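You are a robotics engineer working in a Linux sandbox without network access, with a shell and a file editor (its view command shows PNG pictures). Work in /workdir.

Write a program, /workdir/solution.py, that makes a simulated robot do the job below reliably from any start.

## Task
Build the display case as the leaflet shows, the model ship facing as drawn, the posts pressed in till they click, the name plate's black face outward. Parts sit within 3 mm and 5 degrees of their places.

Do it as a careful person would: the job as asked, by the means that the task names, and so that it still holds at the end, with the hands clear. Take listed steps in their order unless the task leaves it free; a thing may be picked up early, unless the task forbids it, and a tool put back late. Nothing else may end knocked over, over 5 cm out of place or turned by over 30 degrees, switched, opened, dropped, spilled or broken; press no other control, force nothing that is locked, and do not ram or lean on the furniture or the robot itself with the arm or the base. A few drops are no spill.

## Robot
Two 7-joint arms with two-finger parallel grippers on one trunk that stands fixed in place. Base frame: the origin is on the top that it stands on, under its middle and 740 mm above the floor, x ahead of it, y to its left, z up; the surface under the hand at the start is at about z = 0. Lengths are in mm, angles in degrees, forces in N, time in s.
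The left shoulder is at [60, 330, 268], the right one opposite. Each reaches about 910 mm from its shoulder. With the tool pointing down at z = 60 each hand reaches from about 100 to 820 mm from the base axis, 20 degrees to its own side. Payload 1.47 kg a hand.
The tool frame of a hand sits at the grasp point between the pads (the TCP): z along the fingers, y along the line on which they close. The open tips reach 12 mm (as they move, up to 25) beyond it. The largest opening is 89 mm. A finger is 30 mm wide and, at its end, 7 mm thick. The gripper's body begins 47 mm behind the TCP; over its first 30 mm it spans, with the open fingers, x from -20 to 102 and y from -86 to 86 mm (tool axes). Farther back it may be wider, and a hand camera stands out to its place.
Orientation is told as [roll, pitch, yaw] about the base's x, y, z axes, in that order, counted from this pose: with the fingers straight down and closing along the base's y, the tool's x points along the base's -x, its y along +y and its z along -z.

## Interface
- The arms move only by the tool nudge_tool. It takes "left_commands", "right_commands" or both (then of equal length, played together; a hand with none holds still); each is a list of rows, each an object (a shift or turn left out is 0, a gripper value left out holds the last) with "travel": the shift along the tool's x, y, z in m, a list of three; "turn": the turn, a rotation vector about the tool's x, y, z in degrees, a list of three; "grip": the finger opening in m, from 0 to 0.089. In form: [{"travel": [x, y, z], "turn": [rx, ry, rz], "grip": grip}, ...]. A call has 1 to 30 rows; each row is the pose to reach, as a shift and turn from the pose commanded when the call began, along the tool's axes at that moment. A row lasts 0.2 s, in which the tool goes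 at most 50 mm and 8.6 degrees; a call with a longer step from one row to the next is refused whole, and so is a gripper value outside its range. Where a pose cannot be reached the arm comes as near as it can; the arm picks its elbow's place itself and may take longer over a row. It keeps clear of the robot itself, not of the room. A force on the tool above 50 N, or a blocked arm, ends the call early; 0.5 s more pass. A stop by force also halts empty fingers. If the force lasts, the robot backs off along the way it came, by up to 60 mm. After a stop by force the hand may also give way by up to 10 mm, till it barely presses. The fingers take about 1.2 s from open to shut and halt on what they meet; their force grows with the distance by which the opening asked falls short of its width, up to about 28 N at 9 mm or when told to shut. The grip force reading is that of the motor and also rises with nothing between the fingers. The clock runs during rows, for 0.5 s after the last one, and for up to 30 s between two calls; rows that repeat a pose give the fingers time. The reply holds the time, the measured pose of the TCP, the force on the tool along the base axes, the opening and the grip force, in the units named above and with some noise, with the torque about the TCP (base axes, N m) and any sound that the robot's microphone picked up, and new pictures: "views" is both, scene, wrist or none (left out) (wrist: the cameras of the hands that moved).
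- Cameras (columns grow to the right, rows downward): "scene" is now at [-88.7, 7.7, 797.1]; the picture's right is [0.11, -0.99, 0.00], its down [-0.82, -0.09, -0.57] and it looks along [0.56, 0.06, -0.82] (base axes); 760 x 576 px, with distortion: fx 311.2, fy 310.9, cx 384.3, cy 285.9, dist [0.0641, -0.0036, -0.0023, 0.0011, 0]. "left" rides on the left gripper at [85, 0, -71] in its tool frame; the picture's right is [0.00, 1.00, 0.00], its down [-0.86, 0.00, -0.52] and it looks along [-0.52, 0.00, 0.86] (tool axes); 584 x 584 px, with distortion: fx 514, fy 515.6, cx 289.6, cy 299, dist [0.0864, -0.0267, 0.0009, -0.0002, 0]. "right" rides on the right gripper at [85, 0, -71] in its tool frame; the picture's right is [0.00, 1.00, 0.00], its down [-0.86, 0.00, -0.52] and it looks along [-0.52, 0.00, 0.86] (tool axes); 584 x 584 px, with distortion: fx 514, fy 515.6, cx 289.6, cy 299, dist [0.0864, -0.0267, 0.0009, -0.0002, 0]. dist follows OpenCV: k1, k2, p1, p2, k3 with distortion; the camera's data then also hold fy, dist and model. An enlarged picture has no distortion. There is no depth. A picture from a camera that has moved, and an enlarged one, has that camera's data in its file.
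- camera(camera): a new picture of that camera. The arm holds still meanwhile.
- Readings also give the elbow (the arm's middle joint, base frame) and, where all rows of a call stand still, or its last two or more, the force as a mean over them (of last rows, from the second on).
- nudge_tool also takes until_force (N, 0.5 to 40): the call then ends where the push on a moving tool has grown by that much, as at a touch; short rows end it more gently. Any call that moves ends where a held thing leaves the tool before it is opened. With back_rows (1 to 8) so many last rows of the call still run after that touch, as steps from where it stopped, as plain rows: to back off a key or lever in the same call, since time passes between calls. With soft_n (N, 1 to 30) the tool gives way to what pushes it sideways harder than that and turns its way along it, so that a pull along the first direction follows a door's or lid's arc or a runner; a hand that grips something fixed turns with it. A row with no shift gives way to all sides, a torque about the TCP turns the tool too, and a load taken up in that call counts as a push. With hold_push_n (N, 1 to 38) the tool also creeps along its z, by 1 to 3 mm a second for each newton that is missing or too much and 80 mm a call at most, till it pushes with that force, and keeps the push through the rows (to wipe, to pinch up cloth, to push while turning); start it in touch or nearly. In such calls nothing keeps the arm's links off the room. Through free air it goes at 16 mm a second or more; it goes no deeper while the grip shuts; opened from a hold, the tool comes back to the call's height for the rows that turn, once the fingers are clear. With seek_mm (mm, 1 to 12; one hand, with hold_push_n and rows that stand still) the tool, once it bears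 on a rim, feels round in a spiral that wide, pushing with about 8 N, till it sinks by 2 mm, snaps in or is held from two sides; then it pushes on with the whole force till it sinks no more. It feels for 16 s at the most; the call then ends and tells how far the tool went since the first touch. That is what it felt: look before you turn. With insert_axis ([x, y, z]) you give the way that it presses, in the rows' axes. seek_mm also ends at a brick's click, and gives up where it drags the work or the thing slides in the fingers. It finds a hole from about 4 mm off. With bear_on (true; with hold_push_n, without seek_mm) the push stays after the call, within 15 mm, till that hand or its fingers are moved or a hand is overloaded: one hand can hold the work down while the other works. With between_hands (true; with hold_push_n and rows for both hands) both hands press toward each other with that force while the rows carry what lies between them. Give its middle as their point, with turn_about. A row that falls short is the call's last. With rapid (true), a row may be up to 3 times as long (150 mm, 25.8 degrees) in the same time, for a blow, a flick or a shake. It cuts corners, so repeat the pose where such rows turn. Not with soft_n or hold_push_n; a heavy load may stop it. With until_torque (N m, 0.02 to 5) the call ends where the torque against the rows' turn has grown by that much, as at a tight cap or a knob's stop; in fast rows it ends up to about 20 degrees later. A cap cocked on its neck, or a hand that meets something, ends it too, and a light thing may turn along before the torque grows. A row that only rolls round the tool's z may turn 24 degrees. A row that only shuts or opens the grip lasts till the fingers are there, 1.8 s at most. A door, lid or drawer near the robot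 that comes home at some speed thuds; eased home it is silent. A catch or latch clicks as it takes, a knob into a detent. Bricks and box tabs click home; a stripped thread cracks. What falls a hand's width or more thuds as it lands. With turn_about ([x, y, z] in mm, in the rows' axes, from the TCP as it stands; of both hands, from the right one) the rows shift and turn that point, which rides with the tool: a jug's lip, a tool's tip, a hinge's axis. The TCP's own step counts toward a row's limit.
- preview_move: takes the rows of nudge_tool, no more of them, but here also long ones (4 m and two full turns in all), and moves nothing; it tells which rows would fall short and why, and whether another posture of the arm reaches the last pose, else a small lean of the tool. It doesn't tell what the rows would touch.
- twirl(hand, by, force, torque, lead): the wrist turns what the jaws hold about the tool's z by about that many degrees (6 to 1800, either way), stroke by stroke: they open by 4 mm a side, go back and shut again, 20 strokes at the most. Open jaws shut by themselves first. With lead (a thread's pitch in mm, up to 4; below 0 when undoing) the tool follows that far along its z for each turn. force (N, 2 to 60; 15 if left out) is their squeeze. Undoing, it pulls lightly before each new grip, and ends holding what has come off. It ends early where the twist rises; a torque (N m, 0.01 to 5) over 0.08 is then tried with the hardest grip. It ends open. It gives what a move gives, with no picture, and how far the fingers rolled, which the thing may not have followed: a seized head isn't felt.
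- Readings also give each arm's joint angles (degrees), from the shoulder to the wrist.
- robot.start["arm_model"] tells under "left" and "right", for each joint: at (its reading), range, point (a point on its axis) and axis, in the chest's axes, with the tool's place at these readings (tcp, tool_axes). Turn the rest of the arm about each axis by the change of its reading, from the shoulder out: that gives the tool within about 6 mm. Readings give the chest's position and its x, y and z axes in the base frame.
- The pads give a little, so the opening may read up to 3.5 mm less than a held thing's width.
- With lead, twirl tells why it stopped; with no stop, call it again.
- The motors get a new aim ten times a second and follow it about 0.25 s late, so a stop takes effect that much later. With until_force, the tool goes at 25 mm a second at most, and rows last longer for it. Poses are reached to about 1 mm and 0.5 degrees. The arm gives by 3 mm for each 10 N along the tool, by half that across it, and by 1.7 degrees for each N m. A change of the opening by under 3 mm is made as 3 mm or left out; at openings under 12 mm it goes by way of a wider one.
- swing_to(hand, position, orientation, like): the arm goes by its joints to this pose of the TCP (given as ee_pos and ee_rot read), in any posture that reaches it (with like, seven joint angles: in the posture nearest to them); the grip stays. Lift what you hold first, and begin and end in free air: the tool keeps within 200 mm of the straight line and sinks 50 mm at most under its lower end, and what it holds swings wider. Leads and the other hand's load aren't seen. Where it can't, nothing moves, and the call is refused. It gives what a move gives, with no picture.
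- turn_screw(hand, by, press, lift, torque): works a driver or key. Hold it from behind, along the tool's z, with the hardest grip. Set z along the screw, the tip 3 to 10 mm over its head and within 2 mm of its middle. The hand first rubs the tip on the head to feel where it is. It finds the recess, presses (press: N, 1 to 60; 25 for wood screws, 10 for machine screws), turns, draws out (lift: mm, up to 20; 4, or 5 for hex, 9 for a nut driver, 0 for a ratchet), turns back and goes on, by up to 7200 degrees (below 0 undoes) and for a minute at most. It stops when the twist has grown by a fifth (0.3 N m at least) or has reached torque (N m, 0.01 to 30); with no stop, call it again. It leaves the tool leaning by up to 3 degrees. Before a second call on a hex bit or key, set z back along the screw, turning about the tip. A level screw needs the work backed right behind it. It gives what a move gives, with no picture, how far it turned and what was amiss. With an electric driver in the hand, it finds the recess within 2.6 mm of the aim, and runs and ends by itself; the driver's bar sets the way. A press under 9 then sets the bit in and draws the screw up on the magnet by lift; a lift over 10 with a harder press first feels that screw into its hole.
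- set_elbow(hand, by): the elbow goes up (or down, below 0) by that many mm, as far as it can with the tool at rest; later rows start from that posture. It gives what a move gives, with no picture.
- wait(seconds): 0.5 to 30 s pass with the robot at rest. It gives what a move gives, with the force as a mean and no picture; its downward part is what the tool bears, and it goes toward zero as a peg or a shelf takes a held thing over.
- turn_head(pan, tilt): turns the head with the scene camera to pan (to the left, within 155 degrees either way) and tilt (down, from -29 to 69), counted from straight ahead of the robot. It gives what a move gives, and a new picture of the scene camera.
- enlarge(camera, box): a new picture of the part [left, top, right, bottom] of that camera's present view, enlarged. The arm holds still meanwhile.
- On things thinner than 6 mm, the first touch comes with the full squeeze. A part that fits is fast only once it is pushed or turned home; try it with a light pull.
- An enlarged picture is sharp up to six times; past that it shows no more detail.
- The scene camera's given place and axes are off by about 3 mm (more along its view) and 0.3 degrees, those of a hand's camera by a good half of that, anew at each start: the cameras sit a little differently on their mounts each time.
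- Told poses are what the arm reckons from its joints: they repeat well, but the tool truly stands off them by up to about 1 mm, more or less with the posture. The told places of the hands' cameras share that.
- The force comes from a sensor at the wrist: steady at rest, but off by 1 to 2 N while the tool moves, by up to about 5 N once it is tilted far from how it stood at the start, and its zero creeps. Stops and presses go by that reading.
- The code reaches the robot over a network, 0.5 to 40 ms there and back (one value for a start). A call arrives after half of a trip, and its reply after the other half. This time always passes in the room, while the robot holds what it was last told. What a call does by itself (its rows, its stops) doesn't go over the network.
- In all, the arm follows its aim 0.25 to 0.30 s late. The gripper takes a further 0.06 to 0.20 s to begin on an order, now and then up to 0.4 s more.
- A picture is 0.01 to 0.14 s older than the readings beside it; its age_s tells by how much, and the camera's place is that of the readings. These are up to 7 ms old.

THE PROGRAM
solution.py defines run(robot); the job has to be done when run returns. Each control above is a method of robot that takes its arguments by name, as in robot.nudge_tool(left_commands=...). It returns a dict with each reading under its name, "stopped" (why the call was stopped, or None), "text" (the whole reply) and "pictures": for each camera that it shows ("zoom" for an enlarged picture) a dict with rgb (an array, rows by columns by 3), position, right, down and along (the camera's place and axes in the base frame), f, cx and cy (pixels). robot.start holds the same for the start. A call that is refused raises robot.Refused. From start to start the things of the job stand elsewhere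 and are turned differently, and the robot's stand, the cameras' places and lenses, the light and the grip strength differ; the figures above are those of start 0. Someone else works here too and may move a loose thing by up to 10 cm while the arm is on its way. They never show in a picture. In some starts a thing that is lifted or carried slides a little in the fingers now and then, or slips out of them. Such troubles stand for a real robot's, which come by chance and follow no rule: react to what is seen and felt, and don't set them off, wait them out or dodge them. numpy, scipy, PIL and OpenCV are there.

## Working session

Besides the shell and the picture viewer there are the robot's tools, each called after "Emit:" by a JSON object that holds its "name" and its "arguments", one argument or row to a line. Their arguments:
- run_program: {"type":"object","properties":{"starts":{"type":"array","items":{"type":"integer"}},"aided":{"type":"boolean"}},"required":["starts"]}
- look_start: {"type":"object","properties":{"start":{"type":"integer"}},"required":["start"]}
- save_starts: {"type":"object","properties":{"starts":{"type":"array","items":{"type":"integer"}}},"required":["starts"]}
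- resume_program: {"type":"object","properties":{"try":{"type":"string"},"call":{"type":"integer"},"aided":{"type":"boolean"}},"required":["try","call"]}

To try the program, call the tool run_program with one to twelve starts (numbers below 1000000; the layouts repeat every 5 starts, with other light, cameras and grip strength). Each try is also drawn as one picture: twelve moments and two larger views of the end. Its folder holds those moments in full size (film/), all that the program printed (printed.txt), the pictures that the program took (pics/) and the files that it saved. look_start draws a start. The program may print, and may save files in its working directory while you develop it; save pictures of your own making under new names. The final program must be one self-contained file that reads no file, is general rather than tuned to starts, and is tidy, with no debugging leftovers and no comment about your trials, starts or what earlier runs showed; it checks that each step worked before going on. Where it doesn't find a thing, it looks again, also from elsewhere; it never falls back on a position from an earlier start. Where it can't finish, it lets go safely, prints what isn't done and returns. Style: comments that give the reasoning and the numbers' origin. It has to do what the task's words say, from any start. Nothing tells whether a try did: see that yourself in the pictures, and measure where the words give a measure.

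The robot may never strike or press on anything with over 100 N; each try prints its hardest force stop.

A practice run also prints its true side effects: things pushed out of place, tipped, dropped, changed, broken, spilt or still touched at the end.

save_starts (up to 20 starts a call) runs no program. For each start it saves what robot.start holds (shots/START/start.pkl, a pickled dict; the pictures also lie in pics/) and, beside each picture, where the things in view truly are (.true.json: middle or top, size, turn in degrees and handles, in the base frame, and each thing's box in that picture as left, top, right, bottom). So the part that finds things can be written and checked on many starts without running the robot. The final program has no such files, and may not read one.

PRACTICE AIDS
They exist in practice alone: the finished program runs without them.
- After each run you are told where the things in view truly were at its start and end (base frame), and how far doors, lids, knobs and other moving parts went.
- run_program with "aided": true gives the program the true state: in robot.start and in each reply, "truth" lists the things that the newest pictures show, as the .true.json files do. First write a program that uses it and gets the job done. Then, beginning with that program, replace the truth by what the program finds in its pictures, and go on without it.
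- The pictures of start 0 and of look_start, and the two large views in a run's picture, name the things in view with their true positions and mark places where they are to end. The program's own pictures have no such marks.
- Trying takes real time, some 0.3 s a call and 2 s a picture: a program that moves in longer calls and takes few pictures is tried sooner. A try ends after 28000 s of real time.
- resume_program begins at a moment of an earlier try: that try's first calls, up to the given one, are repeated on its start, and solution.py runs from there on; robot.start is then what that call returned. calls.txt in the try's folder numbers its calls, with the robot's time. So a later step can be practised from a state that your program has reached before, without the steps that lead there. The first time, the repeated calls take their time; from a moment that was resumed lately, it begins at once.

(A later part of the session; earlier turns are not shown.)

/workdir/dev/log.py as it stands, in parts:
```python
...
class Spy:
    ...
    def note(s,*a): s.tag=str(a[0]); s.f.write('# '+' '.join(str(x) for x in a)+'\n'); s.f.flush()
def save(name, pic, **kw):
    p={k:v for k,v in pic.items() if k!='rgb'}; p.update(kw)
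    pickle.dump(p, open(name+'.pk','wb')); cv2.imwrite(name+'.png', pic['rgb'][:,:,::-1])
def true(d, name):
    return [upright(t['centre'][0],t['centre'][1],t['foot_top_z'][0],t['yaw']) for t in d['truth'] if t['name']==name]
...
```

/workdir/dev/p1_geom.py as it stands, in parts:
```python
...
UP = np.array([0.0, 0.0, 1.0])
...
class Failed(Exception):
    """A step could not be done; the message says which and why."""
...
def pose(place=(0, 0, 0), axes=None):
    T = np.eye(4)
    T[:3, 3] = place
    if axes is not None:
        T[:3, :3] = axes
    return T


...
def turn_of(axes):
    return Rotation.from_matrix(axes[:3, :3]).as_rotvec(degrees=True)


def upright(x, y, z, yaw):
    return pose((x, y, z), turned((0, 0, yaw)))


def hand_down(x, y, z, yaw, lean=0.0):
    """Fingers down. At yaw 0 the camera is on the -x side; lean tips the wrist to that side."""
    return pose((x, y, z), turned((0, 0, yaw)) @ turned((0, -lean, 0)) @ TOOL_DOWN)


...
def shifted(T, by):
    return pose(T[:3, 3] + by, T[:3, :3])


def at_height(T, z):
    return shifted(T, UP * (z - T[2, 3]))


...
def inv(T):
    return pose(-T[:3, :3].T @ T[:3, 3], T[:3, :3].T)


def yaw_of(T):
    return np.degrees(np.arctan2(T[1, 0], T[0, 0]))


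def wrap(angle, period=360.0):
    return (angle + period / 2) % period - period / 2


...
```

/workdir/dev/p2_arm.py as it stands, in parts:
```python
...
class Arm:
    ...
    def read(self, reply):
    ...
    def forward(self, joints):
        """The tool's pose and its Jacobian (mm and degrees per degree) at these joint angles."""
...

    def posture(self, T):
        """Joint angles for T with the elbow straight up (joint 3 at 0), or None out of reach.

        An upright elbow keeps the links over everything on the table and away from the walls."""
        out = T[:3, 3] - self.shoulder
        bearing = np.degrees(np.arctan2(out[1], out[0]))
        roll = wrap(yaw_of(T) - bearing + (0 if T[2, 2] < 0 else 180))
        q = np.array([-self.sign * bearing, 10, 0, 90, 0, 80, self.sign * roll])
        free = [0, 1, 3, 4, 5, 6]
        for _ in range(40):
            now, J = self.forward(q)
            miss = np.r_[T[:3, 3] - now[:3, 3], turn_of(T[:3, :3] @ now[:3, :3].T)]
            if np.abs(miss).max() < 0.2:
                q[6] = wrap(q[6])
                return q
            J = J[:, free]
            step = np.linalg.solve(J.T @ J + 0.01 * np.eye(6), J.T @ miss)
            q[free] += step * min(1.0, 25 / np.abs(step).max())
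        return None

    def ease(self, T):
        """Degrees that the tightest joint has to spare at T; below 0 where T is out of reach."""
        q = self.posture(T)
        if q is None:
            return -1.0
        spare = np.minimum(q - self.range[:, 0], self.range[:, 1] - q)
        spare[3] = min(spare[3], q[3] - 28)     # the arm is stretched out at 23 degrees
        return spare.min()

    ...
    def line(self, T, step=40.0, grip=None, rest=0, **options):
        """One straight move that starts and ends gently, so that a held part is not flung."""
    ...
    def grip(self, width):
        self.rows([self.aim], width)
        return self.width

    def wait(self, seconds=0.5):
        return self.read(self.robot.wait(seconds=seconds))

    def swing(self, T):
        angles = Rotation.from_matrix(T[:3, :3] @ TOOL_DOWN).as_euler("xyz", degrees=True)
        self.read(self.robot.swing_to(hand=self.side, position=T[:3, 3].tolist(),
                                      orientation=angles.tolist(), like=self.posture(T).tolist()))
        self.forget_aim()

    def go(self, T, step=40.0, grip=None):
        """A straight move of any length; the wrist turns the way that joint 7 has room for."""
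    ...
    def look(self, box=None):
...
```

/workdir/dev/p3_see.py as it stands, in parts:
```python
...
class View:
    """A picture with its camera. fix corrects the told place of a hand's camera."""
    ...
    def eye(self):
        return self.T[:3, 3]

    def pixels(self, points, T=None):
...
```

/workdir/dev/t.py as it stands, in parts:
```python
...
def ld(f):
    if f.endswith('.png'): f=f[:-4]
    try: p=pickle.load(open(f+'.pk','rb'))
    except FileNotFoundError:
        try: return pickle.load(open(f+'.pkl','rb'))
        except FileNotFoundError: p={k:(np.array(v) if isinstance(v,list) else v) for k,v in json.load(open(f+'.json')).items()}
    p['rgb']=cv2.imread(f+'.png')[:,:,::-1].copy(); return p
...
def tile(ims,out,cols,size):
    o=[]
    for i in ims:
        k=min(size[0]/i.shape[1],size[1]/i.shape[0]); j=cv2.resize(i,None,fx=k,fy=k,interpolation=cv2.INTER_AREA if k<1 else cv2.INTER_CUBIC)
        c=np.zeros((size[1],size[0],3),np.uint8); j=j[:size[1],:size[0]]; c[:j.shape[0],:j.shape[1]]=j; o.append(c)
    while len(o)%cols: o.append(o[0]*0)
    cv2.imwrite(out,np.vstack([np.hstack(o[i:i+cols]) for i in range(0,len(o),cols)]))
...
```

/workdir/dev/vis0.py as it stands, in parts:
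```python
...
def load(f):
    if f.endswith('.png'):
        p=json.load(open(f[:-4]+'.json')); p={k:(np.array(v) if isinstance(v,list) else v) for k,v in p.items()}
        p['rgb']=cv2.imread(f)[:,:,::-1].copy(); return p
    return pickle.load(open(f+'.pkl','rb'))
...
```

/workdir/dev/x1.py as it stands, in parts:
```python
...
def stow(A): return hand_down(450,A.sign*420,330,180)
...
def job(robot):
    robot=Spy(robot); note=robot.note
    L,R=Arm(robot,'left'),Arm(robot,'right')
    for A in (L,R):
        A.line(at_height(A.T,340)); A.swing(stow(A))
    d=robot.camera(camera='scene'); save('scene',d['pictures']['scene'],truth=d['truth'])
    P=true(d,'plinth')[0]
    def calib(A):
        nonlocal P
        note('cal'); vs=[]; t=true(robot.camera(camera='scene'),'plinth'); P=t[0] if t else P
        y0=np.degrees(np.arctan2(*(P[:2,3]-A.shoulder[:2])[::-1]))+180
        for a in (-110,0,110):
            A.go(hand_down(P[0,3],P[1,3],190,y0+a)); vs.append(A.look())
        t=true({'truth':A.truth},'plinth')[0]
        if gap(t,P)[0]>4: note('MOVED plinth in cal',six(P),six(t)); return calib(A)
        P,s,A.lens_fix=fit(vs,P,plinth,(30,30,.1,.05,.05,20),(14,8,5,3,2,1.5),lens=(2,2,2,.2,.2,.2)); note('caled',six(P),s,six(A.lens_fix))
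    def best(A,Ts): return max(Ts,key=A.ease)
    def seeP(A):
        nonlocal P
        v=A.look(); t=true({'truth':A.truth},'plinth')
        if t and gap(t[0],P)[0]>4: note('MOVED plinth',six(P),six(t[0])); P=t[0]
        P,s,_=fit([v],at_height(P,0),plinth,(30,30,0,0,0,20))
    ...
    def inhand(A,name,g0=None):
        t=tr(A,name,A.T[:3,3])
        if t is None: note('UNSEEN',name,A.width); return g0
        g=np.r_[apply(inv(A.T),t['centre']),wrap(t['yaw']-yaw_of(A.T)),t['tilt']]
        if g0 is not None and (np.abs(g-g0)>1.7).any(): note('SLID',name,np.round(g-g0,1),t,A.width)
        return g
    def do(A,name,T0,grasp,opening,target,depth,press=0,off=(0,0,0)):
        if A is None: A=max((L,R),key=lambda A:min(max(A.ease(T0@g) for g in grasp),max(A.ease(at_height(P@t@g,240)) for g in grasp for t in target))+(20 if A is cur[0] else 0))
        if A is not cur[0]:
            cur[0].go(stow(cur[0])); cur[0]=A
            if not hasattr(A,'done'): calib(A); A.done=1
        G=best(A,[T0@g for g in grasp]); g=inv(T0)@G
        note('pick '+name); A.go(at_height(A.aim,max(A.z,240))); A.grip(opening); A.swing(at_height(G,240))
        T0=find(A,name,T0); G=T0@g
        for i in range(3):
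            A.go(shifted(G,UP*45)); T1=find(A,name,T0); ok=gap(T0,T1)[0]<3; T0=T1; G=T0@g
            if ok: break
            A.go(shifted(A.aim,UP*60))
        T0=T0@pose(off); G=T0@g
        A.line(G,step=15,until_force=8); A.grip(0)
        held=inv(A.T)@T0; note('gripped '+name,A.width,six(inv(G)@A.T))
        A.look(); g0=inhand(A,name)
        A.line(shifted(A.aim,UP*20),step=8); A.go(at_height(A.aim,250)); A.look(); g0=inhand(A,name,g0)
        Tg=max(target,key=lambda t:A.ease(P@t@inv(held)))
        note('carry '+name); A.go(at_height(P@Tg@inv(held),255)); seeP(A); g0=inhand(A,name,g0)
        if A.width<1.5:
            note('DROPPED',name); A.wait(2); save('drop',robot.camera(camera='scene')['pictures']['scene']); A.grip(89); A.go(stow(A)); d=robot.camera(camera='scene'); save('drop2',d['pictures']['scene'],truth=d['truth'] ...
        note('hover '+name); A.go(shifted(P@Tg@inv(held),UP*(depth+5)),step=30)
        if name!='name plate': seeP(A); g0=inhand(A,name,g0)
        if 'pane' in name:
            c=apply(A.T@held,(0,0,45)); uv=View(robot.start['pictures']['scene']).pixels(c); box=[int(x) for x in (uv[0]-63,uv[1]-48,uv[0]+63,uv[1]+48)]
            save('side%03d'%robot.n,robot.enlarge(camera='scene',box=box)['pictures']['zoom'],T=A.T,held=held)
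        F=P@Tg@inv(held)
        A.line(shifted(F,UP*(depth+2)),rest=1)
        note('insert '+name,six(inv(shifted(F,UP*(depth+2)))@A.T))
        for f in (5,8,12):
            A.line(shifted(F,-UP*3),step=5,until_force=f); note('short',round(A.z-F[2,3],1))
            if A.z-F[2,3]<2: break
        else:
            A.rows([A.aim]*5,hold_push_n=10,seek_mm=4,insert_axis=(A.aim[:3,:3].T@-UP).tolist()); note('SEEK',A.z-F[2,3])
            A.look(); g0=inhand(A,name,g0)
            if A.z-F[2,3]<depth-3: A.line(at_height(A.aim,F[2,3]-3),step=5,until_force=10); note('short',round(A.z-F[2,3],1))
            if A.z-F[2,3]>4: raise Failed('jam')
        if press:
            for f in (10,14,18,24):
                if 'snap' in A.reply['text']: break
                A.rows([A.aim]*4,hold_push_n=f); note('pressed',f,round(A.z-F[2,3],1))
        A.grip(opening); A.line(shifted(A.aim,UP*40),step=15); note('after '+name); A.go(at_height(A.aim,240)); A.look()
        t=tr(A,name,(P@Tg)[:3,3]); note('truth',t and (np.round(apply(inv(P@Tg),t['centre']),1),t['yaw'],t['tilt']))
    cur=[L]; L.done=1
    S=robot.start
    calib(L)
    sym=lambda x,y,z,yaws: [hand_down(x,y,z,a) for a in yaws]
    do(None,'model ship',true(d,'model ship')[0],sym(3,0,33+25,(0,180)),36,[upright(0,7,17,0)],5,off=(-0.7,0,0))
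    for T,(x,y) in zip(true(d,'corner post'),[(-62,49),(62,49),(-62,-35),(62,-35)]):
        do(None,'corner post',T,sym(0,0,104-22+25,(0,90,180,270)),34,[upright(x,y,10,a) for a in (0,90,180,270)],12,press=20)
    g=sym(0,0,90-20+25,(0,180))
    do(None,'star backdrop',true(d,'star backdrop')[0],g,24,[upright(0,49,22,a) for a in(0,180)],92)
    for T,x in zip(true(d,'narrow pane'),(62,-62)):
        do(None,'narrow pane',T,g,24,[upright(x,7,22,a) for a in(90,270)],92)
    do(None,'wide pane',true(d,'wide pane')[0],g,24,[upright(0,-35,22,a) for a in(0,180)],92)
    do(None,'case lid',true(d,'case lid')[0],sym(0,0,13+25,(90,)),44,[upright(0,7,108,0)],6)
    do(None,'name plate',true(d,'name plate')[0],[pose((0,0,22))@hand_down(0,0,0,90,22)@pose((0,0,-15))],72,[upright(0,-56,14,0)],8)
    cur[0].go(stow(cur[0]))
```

View /tmp/m.png

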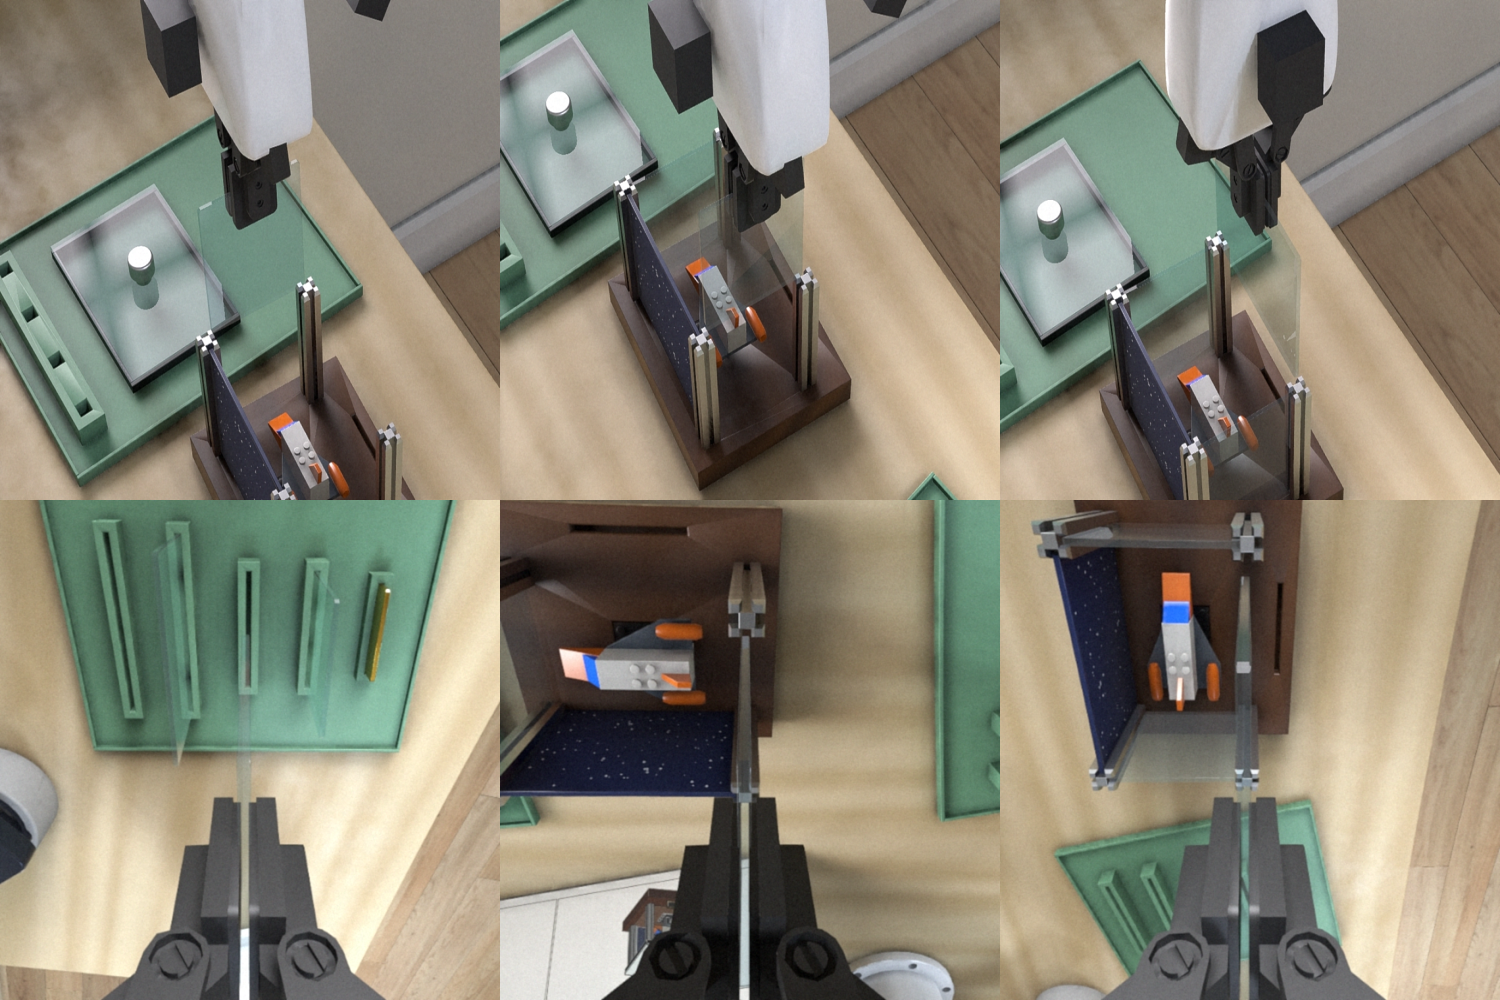

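```bash
cd /workdir; python3 - <<'E'
import re
s=open('dev/p2_arm.py').read()
a=s.index('    def posture(self, T):'); b=s.index('    def ease(self, T):')
s=s[:a]+'''    def posture(self, T):
        """Joint angles for T with the elbow on top, or None out of reach.

        A high elbow keeps the links over everything on the table and away from the walls. The
        shoulder's housing juts out inward at 270 mm, the height of the leaflet's top corners;
        with joint 1 at 30 degrees or more it is turned away from them."""
        out = T[:3, 3] - self.shoulder
        bearing = np.degrees(np.arctan2(out[1], out[0]))
        inward = -self.sign * bearing
        first = max(inward, min(30.0, inward + 45))
        roll = wrap(yaw_of(T) - bearing)
        q = np.array([first, 0, inward - first, 110, 0, 70, self.sign * roll])
        for _ in range(40):
            now, J = self.forward(q)
            miss = np.r_[T[:3, 3] - now[:3, 3], turn_of(T[:3, :3] @ now[:3, :3].T)]
            if np.abs(miss).max() < 0.2:
                q[6] = wrap(q[6])
                return q
            J = J[:, 1:]
            step = np.linalg.solve(J.T @ J + 0.01 * np.eye(6), J.T @ miss)
            q[1:] += step * min(1.0, 25 / np.abs(step).max())
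        return None

'''+s[b:]
open('dev/p2_arm.py','w').write(s)
E
cat > /tmp/a.py <<'E'
exec(open('/workdir/dev/t.py').read())
class R: start=pickle.load(open('/workdir/shots/2/start.pkl','rb'))
L,Rr=Arm(R,'left'),Arm(R,'right')
for A in (L,Rr):
  print(A.side,A.shoulder)
  for p in [(322,292,107),(322,340,107),(322,400,107),(322,340,240),(300,300,60),(450,420,330),(631,362,40),(700,430,58),(531,-210,50),(531,-260,240),(265,2,95),(200,60,95),(446,120,255),(450,-420,330)]:
    out=np.array(p)-A.shoulder; b=np.degrees(np.arctan2(out[1],out[0]))
    for a in (180,90):
        T=hand_down(*p,b+a); t=time.time(); q=A.posture(T); print(p,a,None if q is None else q.round(0),round(A.ease(T)),end=' | ')
    print()
print(time.time()-t)
E
python3 /tmp/a.py
```

```text
left [ 60.  330.1 268.1]
(322, 292, 107) 180 [ 30. -33. -25. 166. -19.  46.  14.] 15 | (322, 292, 107) 90 [ 30. -33. -25. 166. -19.  46. -76.] 15 | 
(322, 340, 107) 180 [ 30. -37. -36. 166. -28.  49.  21.] 15 | (322, 340, 107) 90 [ 30. -37. -36. 166. -28.  49. -69.] 15 | 
(322, 400, 107) 180 [ 30. -41. -49. 163. -39.  53.  29.] 18 | (322, 400, 107) 90 [ 30. -41. -49. 163. -39.  53. -61.] 18 | 
(322, 340, 240) 180 [ 30. -49. -25. 150. -19.  76.  20.] 31 | (322, 340, 240) 90 [ 30. -49. -25. 150. -19.  76. -70.] 31 | 
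(300, 300, 60) 180 [ 30. -29. -30. 173. -25.  35.  17.] 8 | (300, 300, 60) 90 [ 30. -29. -30. 173. -25.  35. -73.] 8 | 
(450, 420, 330) 180 [ 30. -20. -36. 116. -12.  81.  11.] 65 | (450, 420, 330) 90 [ 30. -20. -36. 116. -12.  81. -79.] 65 | 
(631, 362, 40) 180 [ 30.  41. -39. 102.  33.  49. -21.] 74 | (631, 362, 40) 90 [  30.   41.  -39.  102.   33.   49. -111.] 64 | 
(700, 430, 58) 180 [ 30.  69. -68.  75.  63.  75. -28.] 47 | (700, 430, 58) 90 [  30.   69.  -67.   75.   63.   75. -118.] 47 | 
(531, -210, 50) 180 [49. 67.  0. 42. -0. 71.  0.] 14 | (531, -210, 50) 90 [ 49.  67.   0.  42.  -0.  71. -90.] 14 | 
(531, -260, 240) 180 None -1 | (531, -260, 240) 90 None -1 | 
(265, 2, 95) 180 [ 58.  -3.   0. 145.   0.  38.   0.] 36 | (265, 2, 95) 90 [ 58.  -3.   0. 145.   0.  38. -90.] 36 | 
(200, 60, 95) 180 [ 63. -19.   0. 160.   0.  38.   0.] 21 | (200, 60, 95) 90 [ 63. -19.   0. 161.   0.  38. -90.] 20 | 
(446, 120, 255) 180 [ 30.  -7.  -1. 120.  -0.  67.   0.] 61 | (446, 120, 255) 90 [ 30.  -7.  -1. 120.  -0.  67. -90.] 61 | 
(450, -420, 330) 180 None -1 | (450, -420, 330) 90 None -1 | 
right [  60.  -329.9  268.1]
(322, 292, 107) 180 [67. 49.  0. 66. -0. 66.  0.] 38 | (322, 292, 107) 90 [67. 49.  0. 66. -0. 66. 90.] 38 | 
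(322, 340, 107) 180 [69. 69.  0. 28. -0. 82.  0.] 0 | (322, 340, 107) 90 [69. 69.  0. 28. -0. 82. 90.] 0 | 
(322, 400, 107) 180 None -1 | (322, 400, 107) 90 None -1 | 
(322, 340, 240) 180 None -1 | (322, 340, 240) 90 None -1 | 
(300, 300, 60) 180 [69. 52.  0. 68. -0. 60.  0.] 40 | (300, 300, 60) 90 [69. 52.  0. 68. -0. 60. 90.] 40 | 
(450, 420, 330) 180 None -1 | (450, 420, 330) 90 None -1 | 
(631, 362, 40) 180 None -1 | (631, 362, 40) 90 None -1 | 
(700, 430, 58) 180 None -1 | (700, 430, 58) 90 None -1 | 
(531, -210, 50) 180 [ 30.  20. -16. 125.   9.  36.  -6.] 56 | (531, -210, 50) 90 [ 30.  20. -16. 125.   9.  36.  84.] 56 | 
(531, -260, 240) 180 [ 30.   1. -22. 114.   0.  65.  -0.] 67 | (531, -260, 240) 90 [ 30.   1. -22. 114.   0.  65.  90.] 67 | 
(265, 2, 95) 180 [ 58.  -2.   0. 144.   0.  38.   0.] 37 | (265, 2, 95) 90 [ 58.  -2.   0. 144.   0.  38.  90.] 37 | 
(200, 60, 95) 180 [ 70.   2.   0. 139.   0.  39.   0.] 42 | (200, 60, 95) 90 [ 70.   2.   0. 139.   0.  39.  90.] 42 | 
(446, 120, 255) 180 [49. 24.  0. 81. -0. 75.  0.] 53 | (446, 120, 255) 90 [49. 24.  0. 81. -0. 75. 90.] 53 | 
(450, -420, 330) 180 [ 30. -20. -36. 116. -12.  81.  11.] 65 | (450, -420, 330) 90 [ 30. -20. -36. 116. -12.  81. 101.] 65 | 
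0.0076503753662109375
```

```bash
cd /workdir; python3 - <<'E'
s=open('dev/p2_arm.py').read()
s=s.replace("min(30.0, inward + 45)","min(18.0, inward + 30)").replace("joint 1 at 30 degrees","joint 1 at 18 degrees")
open('dev/p2_arm.py','w').write(s)
s=open('dev/x1.py').read()
s=s.replace('''        if A is None: A=max((L,R),key=lambda A:min(max(A.ease(T0@g) for g in grasp),max(A.ease(at_height(P@t@g,240)) for g in grasp for t in target))+(20 if A is cur[0] else 0))
''','''        def ez(A,G): return min(A.ease(G),A.ease(at_height(G,255)))
        def cost(A):
            e=max(min(ez(A,T0@g),ez(A,P@t@g)) for g in grasp for t in target)
            return (e<5)*1e4+max(np.linalg.norm((T[:3,3]-A.shoulder)[:2]) for T in (T0,P))-80*(A is cur[0])
        A=min((L,R),key=cost)
''')
s=s.replace("G=best(A,[T0@g for g in grasp]); g=inv(T0)@G","g=max(grasp,key=lambda g:min(ez(A,T0@g),max(ez(A,P@t@g) for t in target))); G=T0@g")
s=s.replace('''        note('hover '+name); A.go(shifted(P@Tg@inv(held),UP*(depth+5)),step=30)
''','''        note('hover '+name)
        if name=='name plate':
            A.go(at_height(P@pose((0,-25,0))@Tg@inv(held),255)); A.go(P@pose((0,-25,25))@Tg@inv(held),step=30); seeP(A); g0=inhand(A,name,g0)
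        A.go(shifted(P@Tg@inv(held),UP*(depth+5)),step=30)
''')
s=s.replace("if name!='name plate': seeP(A); g0=inhand(A,name,g0)","seeP(A); g0=inhand(A,name,g0)")
s=s.replace("A.grip(opening); A.line(shifted(A.aim,UP*40),step=15); note('after '+name);","A.grip(opening); A.line(shifted(A.aim,UP*40) if name!='name plate' else shifted(A.aim,UP*25-P[:3,1]*30),step=15); note('after '+name);")
s=s.replace("[pose((0,0,22))@hand_down(0,0,0,90,22)@pose((0,0,-15))]","[pose((0,-4,23))@hand_down(0,0,0,90,22)@pose((0,0,-15))]")
# drop handling: also during moves
s=s.replace("A.go(at_height(A.aim,250)); A.look(); g0=inhand(A,name,g0)","A.go(at_height(A.aim,250)); A.look(); g0=inhand(A,name,g0); lost(A,name)")
s=s.replace('''        if A.width<1.5:
            note('DROPPED',name); A.wait(2); save('drop',robot.camera(camera='scene')['pictures']['scene']); A.grip(89); A.go(stow(A)); d=robot.camera(camera='scene'); save('drop2',d['pictures']['scene'],truth=d['truth']); note('lies',[t for t in d['truth'] if t['name']==name]); raise Failed('drop')
''','''        lost(A,name)
''')
s=s.replace("    def do(A,name,","""    def lost(A,name):
        if A.width<1.5 or A.width>W[0]+3 or A.width<W[0]-3:
            note('DROPPED',name); A.wait(2); A.look(); save('drop',robot.camera(camera='scene')['pictures']['scene']); A.grip(89); A.go(at_height(A.aim,260)); A.look(); A.go(stow(A)); d=robot.camera(camera='scene'); save('drop2',d['pictures']['scene'],truth=d['truth']); note('lies',[t for t in d['truth'] if t['name']==name]); raise Failed('drop')
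    W=[0]
    def do(A,name,""")
s=s.replace("held=inv(A.T)@T0; note('gripped","W[0]=A.width; held=inv(A.T)@T0; note('gripped")
s=s.replace("        F=P@Tg@inv(held)\n","        lost(A,name); F=P@Tg@inv(held)\n")
s=s.replace("    cur=[L]; L.done=1\n    S=robot.start\n    calib(L)\n","    cur=[None]\n")
s=s.replace("            cur[0].go(stow(cur[0])); cur[0]=A\n","            if cur[0]: cur[0].go(stow(cur[0]))\n            cur[0]=A\n")
s=s.replace("    P=true(d,'plinth')[0]\n","""    P=true(d,'plinth')[0]
    uv=View(d['pictures']['scene']).pixels([t['centre'] for t in d['truth'] if 'tray' in t['name']]); c=uv.mean(0)
    z=robot.enlarge(camera='scene',box=[int(max(x,0)) for x in (c[0]-152,c[1]-115,c[0]+152,c[1]+115)]); save('scenez',z['pictures']['zoom'],truth=d['truth'])
""")
s=s.replace("A.line(at_height(A.T,340)); A.swing(stow(A))","A.line(at_height(A.T,340)); A.swing(stow(A))")
open('dev/x1.py','w').write(s)
E
cat dev/p1_geom.py dev/p2_arm.py dev/p3_see.py dev/log.py dev/x1.py > solution.py; python3 -c "import solution"
```

```text
(no output)
```

Emit:
{"name": "run_program", "arguments": {
  "starts": [5,6,7,8,9,10],
  "aided": true
}}

```text
start 5: the program ran to its end; ended at 564 s after 392 calls; force stops 0; side effects: none; picture: runs/011_start5/film.png
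truly, at the start (base frame, mm): plinth middle [438.0, 8.0, 11.0], turned 95.0 degrees; star backdrop middle [359.0, -219.0, 53.0], turned 93.0 degrees; wide pane middle [402.0, -216.0, 53.0], turned 93.0 degrees; narrow pane middle [445.0, -214.0, 53.0], turned 93.0 degrees; narrow pane middle [488.0, -212.0, 53.0], turned 93.0 degrees; name plate middle [531.0, -210.0, 20.0], turned 93.0 degrees; model ship middle [546.0, 260.0, 35.0], turned 87.0 degrees; case lid middle [438.0, 265.0, 20.0], turned 87.0 degrees; corner post middle [338.0, 199.0, 60.0], turned 87.0 degrees; corner post middle [340.0, 247.0, 60.0], turned 87.0 degrees; corner post middle [343.0, 295.0, 60.0], turned 87.0 degrees; corner post middle [346.0, 343.0, 60.0], turned 87.0 degrees; pane tray middle [444.0, -214.0, 11.0], turned 93.0 degrees; display case leaflet middle [188.0, 60.0, 133.0], turned 90.0 degrees; post tray middle [454.0, 264.0, 10.0], turned 87.0 degrees
truly, at the end (base frame, mm): plinth middle [427.0, 11.0, 11.0], turned 96.0 degrees; star backdrop middle [379.0, 6.0, 67.0], turned -84.0 degrees; wide pane middle [462.0, 14.0, 67.0], turned -84.0 degrees; narrow pane middle [415.0, 72.0, 67.0], turned -175.0 degrees; narrow pane middle [426.0, -51.0, 67.0], turned -174.0 degrees; name plate middle [483.0, 16.0, 26.0], turned 96.0 degrees; model ship middle [421.0, 12.0, 46.0], turned 96.0 degrees; case lid middle [420.0, 11.0, 122.0], turned 95.0 degrees; corner post middle [385.0, -55.0, 62.0], turned 96.0 degrees; corner post middle [373.0, 68.0, 62.0], turned 95.0 degrees; corner post middle [468.0, -47.0, 62.0], turned 6.0 degrees; corner post middle [456.0, 76.0, 62.0], turned 5.0 degrees; post tray middle [453.0, 264.0, 10.0], turned 87.0 degrees; pane tray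 middle [444.0, -214.0, 11.0], turned 93.0 degrees

start 6: the program ran to its end; ended at 338 s after 238 calls; force stops 0; side effects: case side0 is still touched; picture: runs/011_start6/film.png
truly, at the start (base frame, mm): plinth middle [480.0, 190.0, 11.0], turned 42.0 degrees; star backdrop middle [194.0, 50.0, 53.0], turned 56.0 degrees; wide pane middle [230.0, 26.0, 53.0], turned 56.0 degrees; narrow pane middle [265.0, 2.0, 53.0], turned 56.0 degrees; narrow pane middle [301.0, -22.0, 53.0], turned 56.0 degrees; name plate middle [337.0, -46.0, 20.0], turned 56.0 degrees; model ship middle [699.0, 302.0, 35.0], turned 48.0 degrees; case lid middle [619.0, 373.0, 20.0], turned 48.0 degrees; corner post middle [499.0, 384.0, 60.0], turned 48.0 degrees; corner post middle [531.0, 420.0, 60.0], turned 48.0 degrees; corner post middle [564.0, 456.0, 60.0], turned 48.0 degrees; corner post middle [596.0, 491.0, 60.0], turned 48.0 degrees; display case leaflet middle [322.0, 489.0, 133.0], turned 55.0 degrees; post tray middle [630.0, 363.0, 10.0], turned 48.0 degrees; pane tray middle [265.0, 2.0, 11.0], turned 56.0 degrees
truly, at the end (base frame, mm): plinth middle [477.0, 188.0, 11.0], turned 40.0 degrees; star backdrop middle [445.0, 226.0, 67.0], turned -140.0 degrees; wide pane middle [230.0, 26.0, 53.0], turned 56.0 degrees; narrow pane middle [520.0, 233.0, 67.0], turned -51.0 degrees; narrow pane middle [301.0, -22.0, 53.0], turned 56.0 degrees; name plate middle [337.0, -46.0, 20.0], turned 56.0 degrees; model ship middle [473.0, 194.0, 46.0], turned 40.0 degrees; case lid middle [619.0, 373.0, 20.0], turned 48.0 degrees; corner post middle [398.0, 186.0, 62.0], turned 40.0 degrees; corner post middle [493.0, 265.0, 62.0], turned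 130.0 degrees; corner post middle [451.0, 121.0, 62.0], turned 129.0 degrees; corner post middle [547.0, 200.0, 62.0], turned 130.0 degrees; post tray middle [630.0, 363.0, 10.0], turned 48.0 degrees; display case leaflet middle [322.0, 489.0, 133.0], turned 55.0 degrees; pane tray middle [265.0, 2.0, 11.0], turned 56.0 degrees
jam

start 7: the program ran to its end; ended at 479 s after 354 calls; force stops 0; side effects: case plate is still touched; picture: runs/011_start7/film.png
truly, at the start (base frame, mm): plinth middle [447.0, 121.0, 11.0], turned 74.0 degrees; star backdrop middle [350.0, -102.0, 53.0], turned 91.0 degrees; wide pane middle [393.0, -102.0, 53.0], turned 91.0 degrees; narrow pane middle [436.0, -101.0, 53.0], turned 91.0 degrees; narrow pane middle [479.0, -101.0, 53.0], turned 91.0 degrees; name plate middle [522.0, -100.0, 20.0], turned 91.0 degrees; model ship middle [526.0, 362.0, 35.0], turned 89.0 degrees; case lid middle [418.0, 362.0, 20.0], turned 89.0 degrees; corner post middle [322.0, 291.0, 60.0], turned 89.0 degrees; corner post middle [322.0, 339.0, 60.0], turned 89.0 degrees; corner post middle [323.0, 387.0, 60.0], turned 89.0 degrees; corner post middle [323.0, 435.0, 60.0], turned 89.0 degrees; post tray middle [434.0, 362.0, 10.0], turned 89.0 degrees; pane tray middle [435.0, -101.0, 11.0], turned 91.0 degrees; display case leaflet middle [165.0, -9.0, 133.0], turned 90.0 degrees
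truly, at the end (base frame, mm): plinth middle [447.0, 121.0, 11.0], turned 74.0 degrees; star backdrop middle [400.0, 135.0, 67.0], turned -106.0 degrees; wide pane middle [480.0, 111.0, 67.0], turned -106.0 degrees; narrow pane middle [457.0, 183.0, 67.0], turned 164.0 degrees; narrow pane middle [422.0, 64.0, 67.0], turned 164.0 degrees; name plate middle [501.0, 105.0, 231.0], turned 74.0 degrees; model ship middle [440.0, 125.0, 46.0], turned 74.0 degrees; case lid middle [440.0, 124.0, 122.0], turned 74.0 degrees; corner post middle [382.0, 75.0, 62.0], turned 74.0 degrees; corner post middle [417.0, 194.0, 62.0], turned 74.0 degrees; corner post middle [463.0, 52.0, 62.0], turned 74.0 degrees; corner post middle [498.0, 171.0, 62.0], turned -106.0 degrees; pane tray middle [435.0, -101.0, 11.0], turned 91.0 degrees; post tray middle [434.0, 362.0, 10.0], turned 89.0 degrees; display case leaflet middle [165.0, -9.0, 133.0], turned 90.0 degrees
the right hand cannot reach [535.  95. 255.]

start 8: the program ran to its end; ended at 509 s after 373 calls; force stops 0; side effects: none; picture: runs/011_start8/film.png
truly, at the start (base frame, mm): plinth middle [408.0, 36.0, 11.0], turned 96.0 degrees; star backdrop middle [361.0, -203.0, 53.0], turned 88.0 degrees; wide pane middle [404.0, -205.0, 53.0], turned 88.0 degrees; narrow pane middle [447.0, -207.0, 53.0], turned 88.0 degrees; narrow pane middle [490.0, -209.0, 53.0], turned 88.0 degrees; name plate middle [533.0, -210.0, 20.0], turned 88.0 degrees; model ship middle [546.0, 263.0, 35.0], turned 89.0 degrees; case lid middle [438.0, 263.0, 20.0], turned 89.0 degrees; corner post middle [341.0, 192.0, 60.0], turned 89.0 degrees; corner post middle [341.0, 240.0, 60.0], turned 89.0 degrees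; corner post middle [342.0, 288.0, 60.0], turned 89.0 degrees; corner post middle [342.0, 336.0, 60.0], turned 89.0 degrees; post tray middle [454.0, 263.0, 10.0], turned 89.0 degrees; pane tray middle [446.0, -207.0, 11.0], turned 88.0 degrees; display case leaflet middle [178.0, 38.0, 133.0], turned 95.0 degrees
truly, at the end (base frame, mm): plinth middle [408.0, 36.0, 11.0], turned 97.0 degrees; star backdrop middle [360.0, 30.0, 67.0], turned -83.0 degrees; wide pane middle [444.0, 39.0, 67.0], turned -83.0 degrees; narrow pane middle [394.0, 96.0, 67.0], turned -173.0 degrees; narrow pane middle [409.0, -27.0, 67.0], turned -173.0 degrees; name plate middle [464.0, 42.0, 26.0], turned 97.0 degrees; model ship middle [401.0, 36.0, 46.0], turned 96.0 degrees; case lid middle [402.0, 34.0, 122.0], turned 97.0 degrees; corner post middle [367.0, -32.0, 62.0], turned 6.0 degrees; corner post middle [353.0, 91.0, 62.0], turned -174.0 degrees; corner post middle [450.0, -22.0, 62.0], turned 96.0 degrees; corner post middle [436.0, 101.0, 62.0], turned 97.0 degrees; post tray middle [453.0, 263.0, 10.0], turned 89.0 degrees; pane tray middle [446.0, -207.0, 11.0], turned 88.0 degrees

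start 9: the program ran to its end; ended at 395 s after 261 calls; force stops 0; side effects: case side0 is still touched; picture: runs/011_start9/film.png
truly, at the start (base frame, mm): plinth middle [395.0, -6.0, 11.0], turned 93.0 degrees; star backdrop middle [359.0, -216.0, 53.0], turned 86.0 degrees; wide pane middle [401.0, -219.0, 53.0], turned 86.0 degrees; narrow pane middle [444.0, -222.0, 53.0], turned 86.0 degrees; narrow pane middle [487.0, -225.0, 53.0], turned 86.0 degrees; name plate middle [530.0, -228.0, 20.0], turned 86.0 degrees; model ship middle [520.0, 249.0, 35.0], turned 85.0 degrees; case lid middle [412.0, 257.0, 20.0], turned 85.0 degrees; corner post middle [311.0, 193.0, 60.0], turned 85.0 degrees; corner post middle [315.0, 241.0, 60.0], turned 85.0 degrees; corner post middle [319.0, 289.0, 60.0], turned 85.0 degrees; corner post middle [322.0, 337.0, 60.0], turned 85.0 degrees; pane tray middle [443.0, -222.0, 11.0], turned 86.0 degrees; post tray middle [428.0, 256.0, 10.0], turned 85.0 degrees; display case leaflet middle [164.0, -40.0, 133.0], turned 90.0 degrees
truly, at the end (base frame, mm): plinth middle [394.0, -3.0, 11.0], turned 93.0 degrees; star backdrop middle [345.0, -5.0, 67.0], turned 93.0 degrees; wide pane middle [401.0, -219.0, 53.0], turned 86.0 degrees; narrow pane middle [385.0, 59.0, 67.0], turned 3.0 degrees; narrow pane middle [487.0, -225.0, 53.0], turned 86.0 degrees; name plate middle [530.0, -228.0, 20.0], turned 86.0 degrees; model ship middle [387.0, -2.0, 46.0], turned 93.0 degrees; case lid middle [412.0, 257.0, 20.0], turned 85.0 degrees; corner post middle [348.0, -67.0, 62.0], turned 3.0 degrees; corner post middle [342.0, 57.0, 62.0], turned -177.0 degrees; corner post middle [432.0, -63.0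, 62.0], turned -88.0 degrees; corner post middle [426.0, 61.0, 62.0], turned -87.0 degrees; post tray middle [428.0, 256.0, 10.0], turned 85.0 degrees; display case leaflet middle [164.0, -40.0, 133.0], turned 90.0 degrees; pane tray middle [443.0, -222.0, 11.0], turned 86.0 degrees
jam

start 10: the program ran to its end; ended at 493 s after 371 calls; force stops 0; side effects: none; picture: runs/011_start10/film.png
truly, at the start (base frame, mm): plinth middle [438.0, 8.0, 11.0], turned 95.0 degrees; star backdrop middle [359.0, -219.0, 53.0], turned 93.0 degrees; wide pane middle [402.0, -217.0, 53.0], turned 93.0 degrees; narrow pane middle [445.0, -214.0, 53.0], turned 93.0 degrees; narrow pane middle [488.0, -212.0, 53.0], turned 93.0 degrees; name plate middle [531.0, -210.0, 20.0], turned 93.0 degrees; model ship middle [546.0, 260.0, 35.0], turned 87.0 degrees; case lid middle [438.0, 265.0, 20.0], turned 87.0 degrees; corner post middle [338.0, 199.0, 60.0], turned 87.0 degrees; corner post middle [340.0, 247.0, 60.0], turned 87.0 degrees; corner post middle [343.0, 295.0, 60.0], turned 87.0 degrees; corner post middle [346.0, 343.0, 60.0], turned 87.0 degrees; pane tray middle [444.0, -214.0, 11.0], turned 93.0 degrees; post tray middle [454.0, 264.0, 10.0], turned 87.0 degrees; display case leaflet middle [188.0, 60.0, 133.0], turned 90.0 degrees
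truly, at the end (base frame, mm): plinth middle [439.0, 8.0, 11.0], turned 95.0 degrees; star backdrop middle [390.0, 4.0, 67.0], turned 95.0 degrees; wide pane middle [474.0, 12.0, 67.0], turned 95.0 degrees; narrow pane middle [427.0, 69.0, 67.0], turned 5.0 degrees; narrow pane middle [438.0, -54.0, 67.0], turned 5.0 degrees; name plate middle [495.0, 13.0, 26.0], turned 95.0 degrees; model ship middle [432.0, 8.0, 46.0], turned 95.0 degrees; case lid middle [433.0, 8.0, 122.0], turned 95.0 degrees; corner post middle [396.0, -58.0, 62.0], turned 5.0 degrees; corner post middle [385.0, 65.0, 62.0], turned 5.0 degrees; corner post middle [479.0, -51.0, 62.0], turned 5.0 degrees; corner post middle [468.0, 73.0, 62.0], turned -85.0 degrees; post tray middle [454.0, 264.0, 10.0], turned 87.0 degrees; pane tray middle [444.0, -215.0, 11.0], turned 93.0 degrees
```

```bash
cd /workdir; for s in 5 6 7 8 9 10; do echo == $s; dev/lg runs/011_start$s 'MOVED|SLID|UNSEEN|DROP|SEEK|left the|slip' 250; done; echo; dev/lg runs/011_start6 . 200 | tail -16;  dev/lg runs/011_start9 . 200 | tail -16
```

```text
== 5
# SEEK -1.5976462640789748
# SLID corner post [ 0.2 -0.4 -3.3 -0.2  0. ] {'name': 'corner post','centre': [394.0,-57.0,63.0],'size': [14.0,14.0,104.0],'yaw': 94.0,'tilt': 0,'foot_top_z': [11.0,115.0]} 13.9
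# SLID star backdrop [2.000e-01 0.000e+00 3.800e+00 3.593e+02 0.000e+00] {'name': 'star backdrop','centre': [389.0,4.0,201.0],'size': [117.0,3.0,90.0],'yaw': -86.0,'tilt': 0,'foot_top_z': [156.0,246.0]} 2.7
# SEEK 2.4913219879956756
# SLID narrow pane [-5.000e-01  1.000e-01 -6.000e-01  3.595e+02  0.000e+00] {'name': 'narrow pane','centre': [427.0,70.0,205.0],'size': [77.0,3.0,90.0],'yaw': -176.0,'tilt': 0,'foot_top_z': [160.0,250.0]} 2.7
# MOVED plinth [439.78,8.84,-0.0,0.01,0.0,92.6] [435.0,9.0,0.0,0.0,0.0,92.0]
# SLID wide pane [ 0.7  0.3  2.9 -0.1  0. ] {'name': 'wide pane','centre': [402.0,-217.0,197.0],'size': [117.0,3.0,90.0],'yaw': 93.0,'tilt': 0,'foot_top_z': [152.0,243.0]} 2.7
# SLID wide pane [   0.4    0.5    0.9 -359.5    0. ] {'name': 'wide pane','centre': [472.0,11.0,161.0],'size': [117.0,3.0,90.0],'yaw': -87.0,'tilt': 0,'foot_top_z': [116.0,206.0]} 2.7
# SEEK 2.3000000000000256
# MOVED plinth [436.34,8.88,0.0,0.0,0.0,92.75] [427.0,11.0,0.0,0.0,0.0,96.0]
== 6
# SLID model ship [-0.3  0.1  1.2  0.   3. ] {'name': 'model ship','centre': [699.0,302.0,221.0],'size': [78.0,48.0,60.0],'yaw': 48.0,'tilt': 3,'foot_top_z': [190.0,253.0]} 16.0
# SLID narrow pane [-0.3 -0.3  6.3  0.2  0. ] {'name': 'narrow pane','centre': [522.0,236.0,199.0],'size': [77.0,3.0,90.0],'yaw': -48.0,'tilt': 0,'foot_top_z': [154.0,244.0]} 2.8
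# SEEK 6.284756849971458
== 7
# SLID star backdrop [-0.3  2.   0.4  0.3  0. ] {'name': 'star backdrop','centre': [399.0,134.0,205.0],'size': [117.0,3.0,90.0],'yaw': -106.0,'tilt': 0,'foot_top_z': [160.0,250.0]} 2.6
# SLID narrow pane [ 3.000e-01  1.000e-01  2.000e-01 -3.597e+02  0.000e+00] {'name': 'narrow pane','centre': [422.0,64.0,204.0],'size': [77.0,3.0,90.0],'yaw': 164.0,'tilt': 0,'foot_top_z': [159.0,249.0]} 2.6
# SLID narrow pane [ -0.4   0.   -0.4 359.5   0. ] {'name': 'narrow pane','centre': [421.0,64.0,164.0],'size': [77.0,3.0,90.0],'yaw': 164.0,'tilt': 0,'foot_top_z': [119.0,209.0]} 2.6
# SLID wide pane [-7.000e-01 -4.000e-01  1.000e-01  3.599e+02  0.000e+00] {'name': 'wide pane','centre': [394.0,-101.0,200.0],'size': [117.0,3.0,90.0],'yaw': 91.0,'tilt': 0,'foot_top_z': [155.0,245.0]} 2.6
# SLID wide pane [  -0.5    1.1    0.  -359.8    0. ] {'name': 'wide pane','centre': [479.0,111.0,204.0],'size': [117.0,3.0,90.0],'yaw': -106.0,'tilt': 0,'foot_top_z': [159.0,249.0]} 2.6
== 8
# SLID narrow pane [-5.000e-01  1.000e-01 -5.000e-01  3.595e+02  0.000e+00] {'name': 'narrow pane','centre': [394.0,96.0,205.0],'size': [77.0,3.0,90.0],'yaw': -174.0,'tilt': 0,'foot_top_z': [160.0,250.0]} 2.8
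# SLID narrow pane [-5.000e-01  6.000e-01  2.000e-01  3.595e+02  0.000e+00] {'name': 'narrow pane','centre': [408.0,-28.0,205.0],'size': [77.0,3.0,90.0],'yaw': -174.0,'tilt': 0,'foot_top_z': [160.0,250.0]} 2.8
# SLID wide pane [-4.000e-01  2.000e-01 -1.000e-01 -3.595e+02  0.000e+00] {'name': 'wide pane','centre': [444.0,39.0,205.0],'size': [117.0,3.0,90.0],'yaw': -83.0,'tilt': 0,'foot_top_z': [160.0,250.0]} 2.8
== 9
# SLID model ship [-3.000e-01  8.000e-01  4.000e-01  3.595e+02  0.000e+00] {'name': 'model ship','centre': [387.0,-5.0,227.0],'size': [78.0,48.0,60.0],'yaw': 92.0,'tilt': 0,'foot_top_z': [197.0,257.0]} 16.0
# SLID model ship [ 1.000e-01 -2.000e-01  3.000e-01 -3.593e+02  0.000e+00] {'name': 'model ship','centre': [388.0,-4.0,58.0],'size': [78.0,48.0,60.0],'yaw': 93.0,'tilt': 0,'foot_top_z': [28.0,88.0]} 16.0
# SEEK -0.9995971085100308
# SEEK 0.39964511309239015
# SLID corner post [-0.   0.4 -2.1  0.3  1. ] {'name': 'corner post','centre': [432.0,-66.0,63.0],'size': [14.0,14.0,104.0],'yaw': -86.0,'tilt': 1,'foot_top_z': [11.0,115.0]} 14.0
# SLID narrow pane [-0.  -0.3  6.8  0.   0. ] {'name': 'narrow pane','centre': [444.0,-222.0,193.0],'size': [77.0,3.0,90.0],'yaw': 86.0,'tilt': 0,'foot_top_z': [148.0,238.0]} 2.9
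# SEEK 6.396733953976053
== 10

229 camera {'camera': 'left'} 
230 enlarge {'camera': 'scene','box': [314,156,440,252]} 
231 l  n=2 [0.3,-0.1,2.8] | p=[521.5,235.9,211.0] r=[-0.4,0.0,131.0] F=[0.3,0.0,-0.9] w=2.8 gf=25.1  
# insert narrow pane [-0.08,0.14,-0.29,0.09,0.21,0.16]
232 l {'until_force': 5} n=20 [0.3,0.5,97.0] | p=[522.1,236.7,123.0] r=[-0.3,-0.1,131.1] F=[-1.0,0.4,0.8] w=2.8 gf=24.4 TOUCH 
# short 6.3
233 l {'until_force': 8} n=2 [0.0,0.1,9.3] | p=[522.2,236.4,123.0] r=[-0.3,0.0,131.0] F=[0.3,0.0,-0.5] w=2.8 gf=25.1 TOUCH 
# short 6.3
234 l {'until_force': 12} n=2 [0.0,0.1,9.3] | p=[522.3,236.4,123.0] r=[-0.3,0.0,131.0] F=[-0.7,0.0,0.4] w=2.8 gf=24.7 TOUCH 
# short 6.3
235 l {'hold_push_n': 10,'seek_mm': 4,'insert_axis': [0.003593781270911943,0.0054705346693179726,0.9999785787638693]} n=5 [0.0,0.0,0.0] | p=[518.8,232.9,123.0] r=[-0.9,0.4,129.3] F=[7.3,0.3,6.3] w=3.2
# SEEK 6.284756849971458
236 wait l {'seconds': 0.8} | p=[518.8,232.9,123.0] r=[-0.9,0.4,129.3] F=[7.1,0.4,6.3] w=3.2 gf=24.5  
237 camera {'camera': 'left'} 
238 l {'until_force': 10} n=2 [0.0,0.1,9.3] | p=[519.1,232.8,122.8] r=[-0.8,0.1,129.3] F=[0.0,0.3,0.0] w=2.8 gf=25.0 TOUCH 
# short 6.1
252 camera {'camera': 'right'} 
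253 enlarge {'camera': 'scene','box': [353,279,479,375]} 
254 r  n=2 [-0.1,-0.2,3.1] | p=[385.5,53.9,210.9] r=[-0.3,0.0,-177.1] F=[-0.4,0.5,0.0] w=2.9 gf=24.9  
# insert narrow pane [0.21,0.39,0.4,0.1,-0.1,-0.18]
255 r {'until_force': 5} n=20 [-0.2,0.3,96.9] | p=[385.4,54.7,124.1] r=[-0.2,-0.1,-177.0] F=[0.0,0.1,0.9] w=2.9 gf=25.1 TOUCH 
# short 6.8
256 r {'until_force': 8} n=2 [-0.0,0.0,9.8] | p=[385.4,54.7,124.1] r=[-0.2,-0.1,-177.0] F=[-0.2,-0.4,1.1] w=2.9 gf=24.4 TOUCH 
# short 6.8
257 r {'until_force': 12} n=2 [-0.0,0.0,9.8] | p=[385.5,54.8,124.1] r=[-0.2,-0.1,-177.0] F=[-0.4,-0.1,1.0] w=2.9 gf=25.1 TOUCH 
# short 6.8
258 r {'hold_push_n': 10,'seek_mm': 4,'insert_axis': [-0.0016589190244233334,0.003533836001160121,0.9999923799663609]} n=5 [0.0,0.0,0.0] | p=[386.3,57.5,123.7] r=[-0.7,0.4,-176.7] F=[-5.6,4.5,6.3] w=3
# SEEK 6.396733953976053
259 wait r {'seconds': 0.8} | p=[386.3,57.5,123.7] r=[-0.7,0.4,-176.7] F=[-5.5,4.5,6.5] w=3.2 gf=25.0  
260 camera {'camera': 'right'} 
261 r {'until_force': 10} n=2 [-0.0,0.0,9.4] | p=[385.9,57.4,123.7] r=[-0.6,0.4,-176.8] F=[-1.4,-0.1,1.5] w=3.2 gf=25.1 TOUCH 
# short 6.4
```

```bash
cd /workdir; cat >> dev/t.py <<'E'
def shots(run,pat):
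    """saved wrist pictures of a run whose tag matches"""
    out=[]
    for f in sorted(glob.glob(f'/workdir/runs/{run}/v*.pk')):
        p=pickle.load(open(f,'rb'))
        if re.search(pat,p['tag']): out.append(f[:-3])
    return out
def truths(p,name): return [upright(t['centre'][0],t['centre'][1],t['foot_top_z'][0],t['yaw']) for t in p['truth'] or [] if t['name']==name]
def bgr(p): return p['rgb'][:,:,::-1].copy()
E
cat > /tmp/a.py <<'E'
exec(open('/workdir/dev/t.py').read())
ims=[]
for pat,ks in (('pick model',(0,1)),('gripped model',(1,)),('hover model',(0,)),('pick corner',(0,1)),('gripped corner',(1,)),('hover corner',(0,)),('pick case',(1,)),('pick name',(0,1)),('hover name',(1,))):
    fs=shots('011_start10',pat)
    for k in ks: ims.append(bgr(ld(fs[k]))); print(fs[k][-4:],end=' ')
tile(ims,'/tmp/m.png',4,(470,470))
E
python3 /tmp/a.py
```

```text
v022 v025 v033 v039 v051 v054 v062 v068 v315 v342 v345 v363 
```

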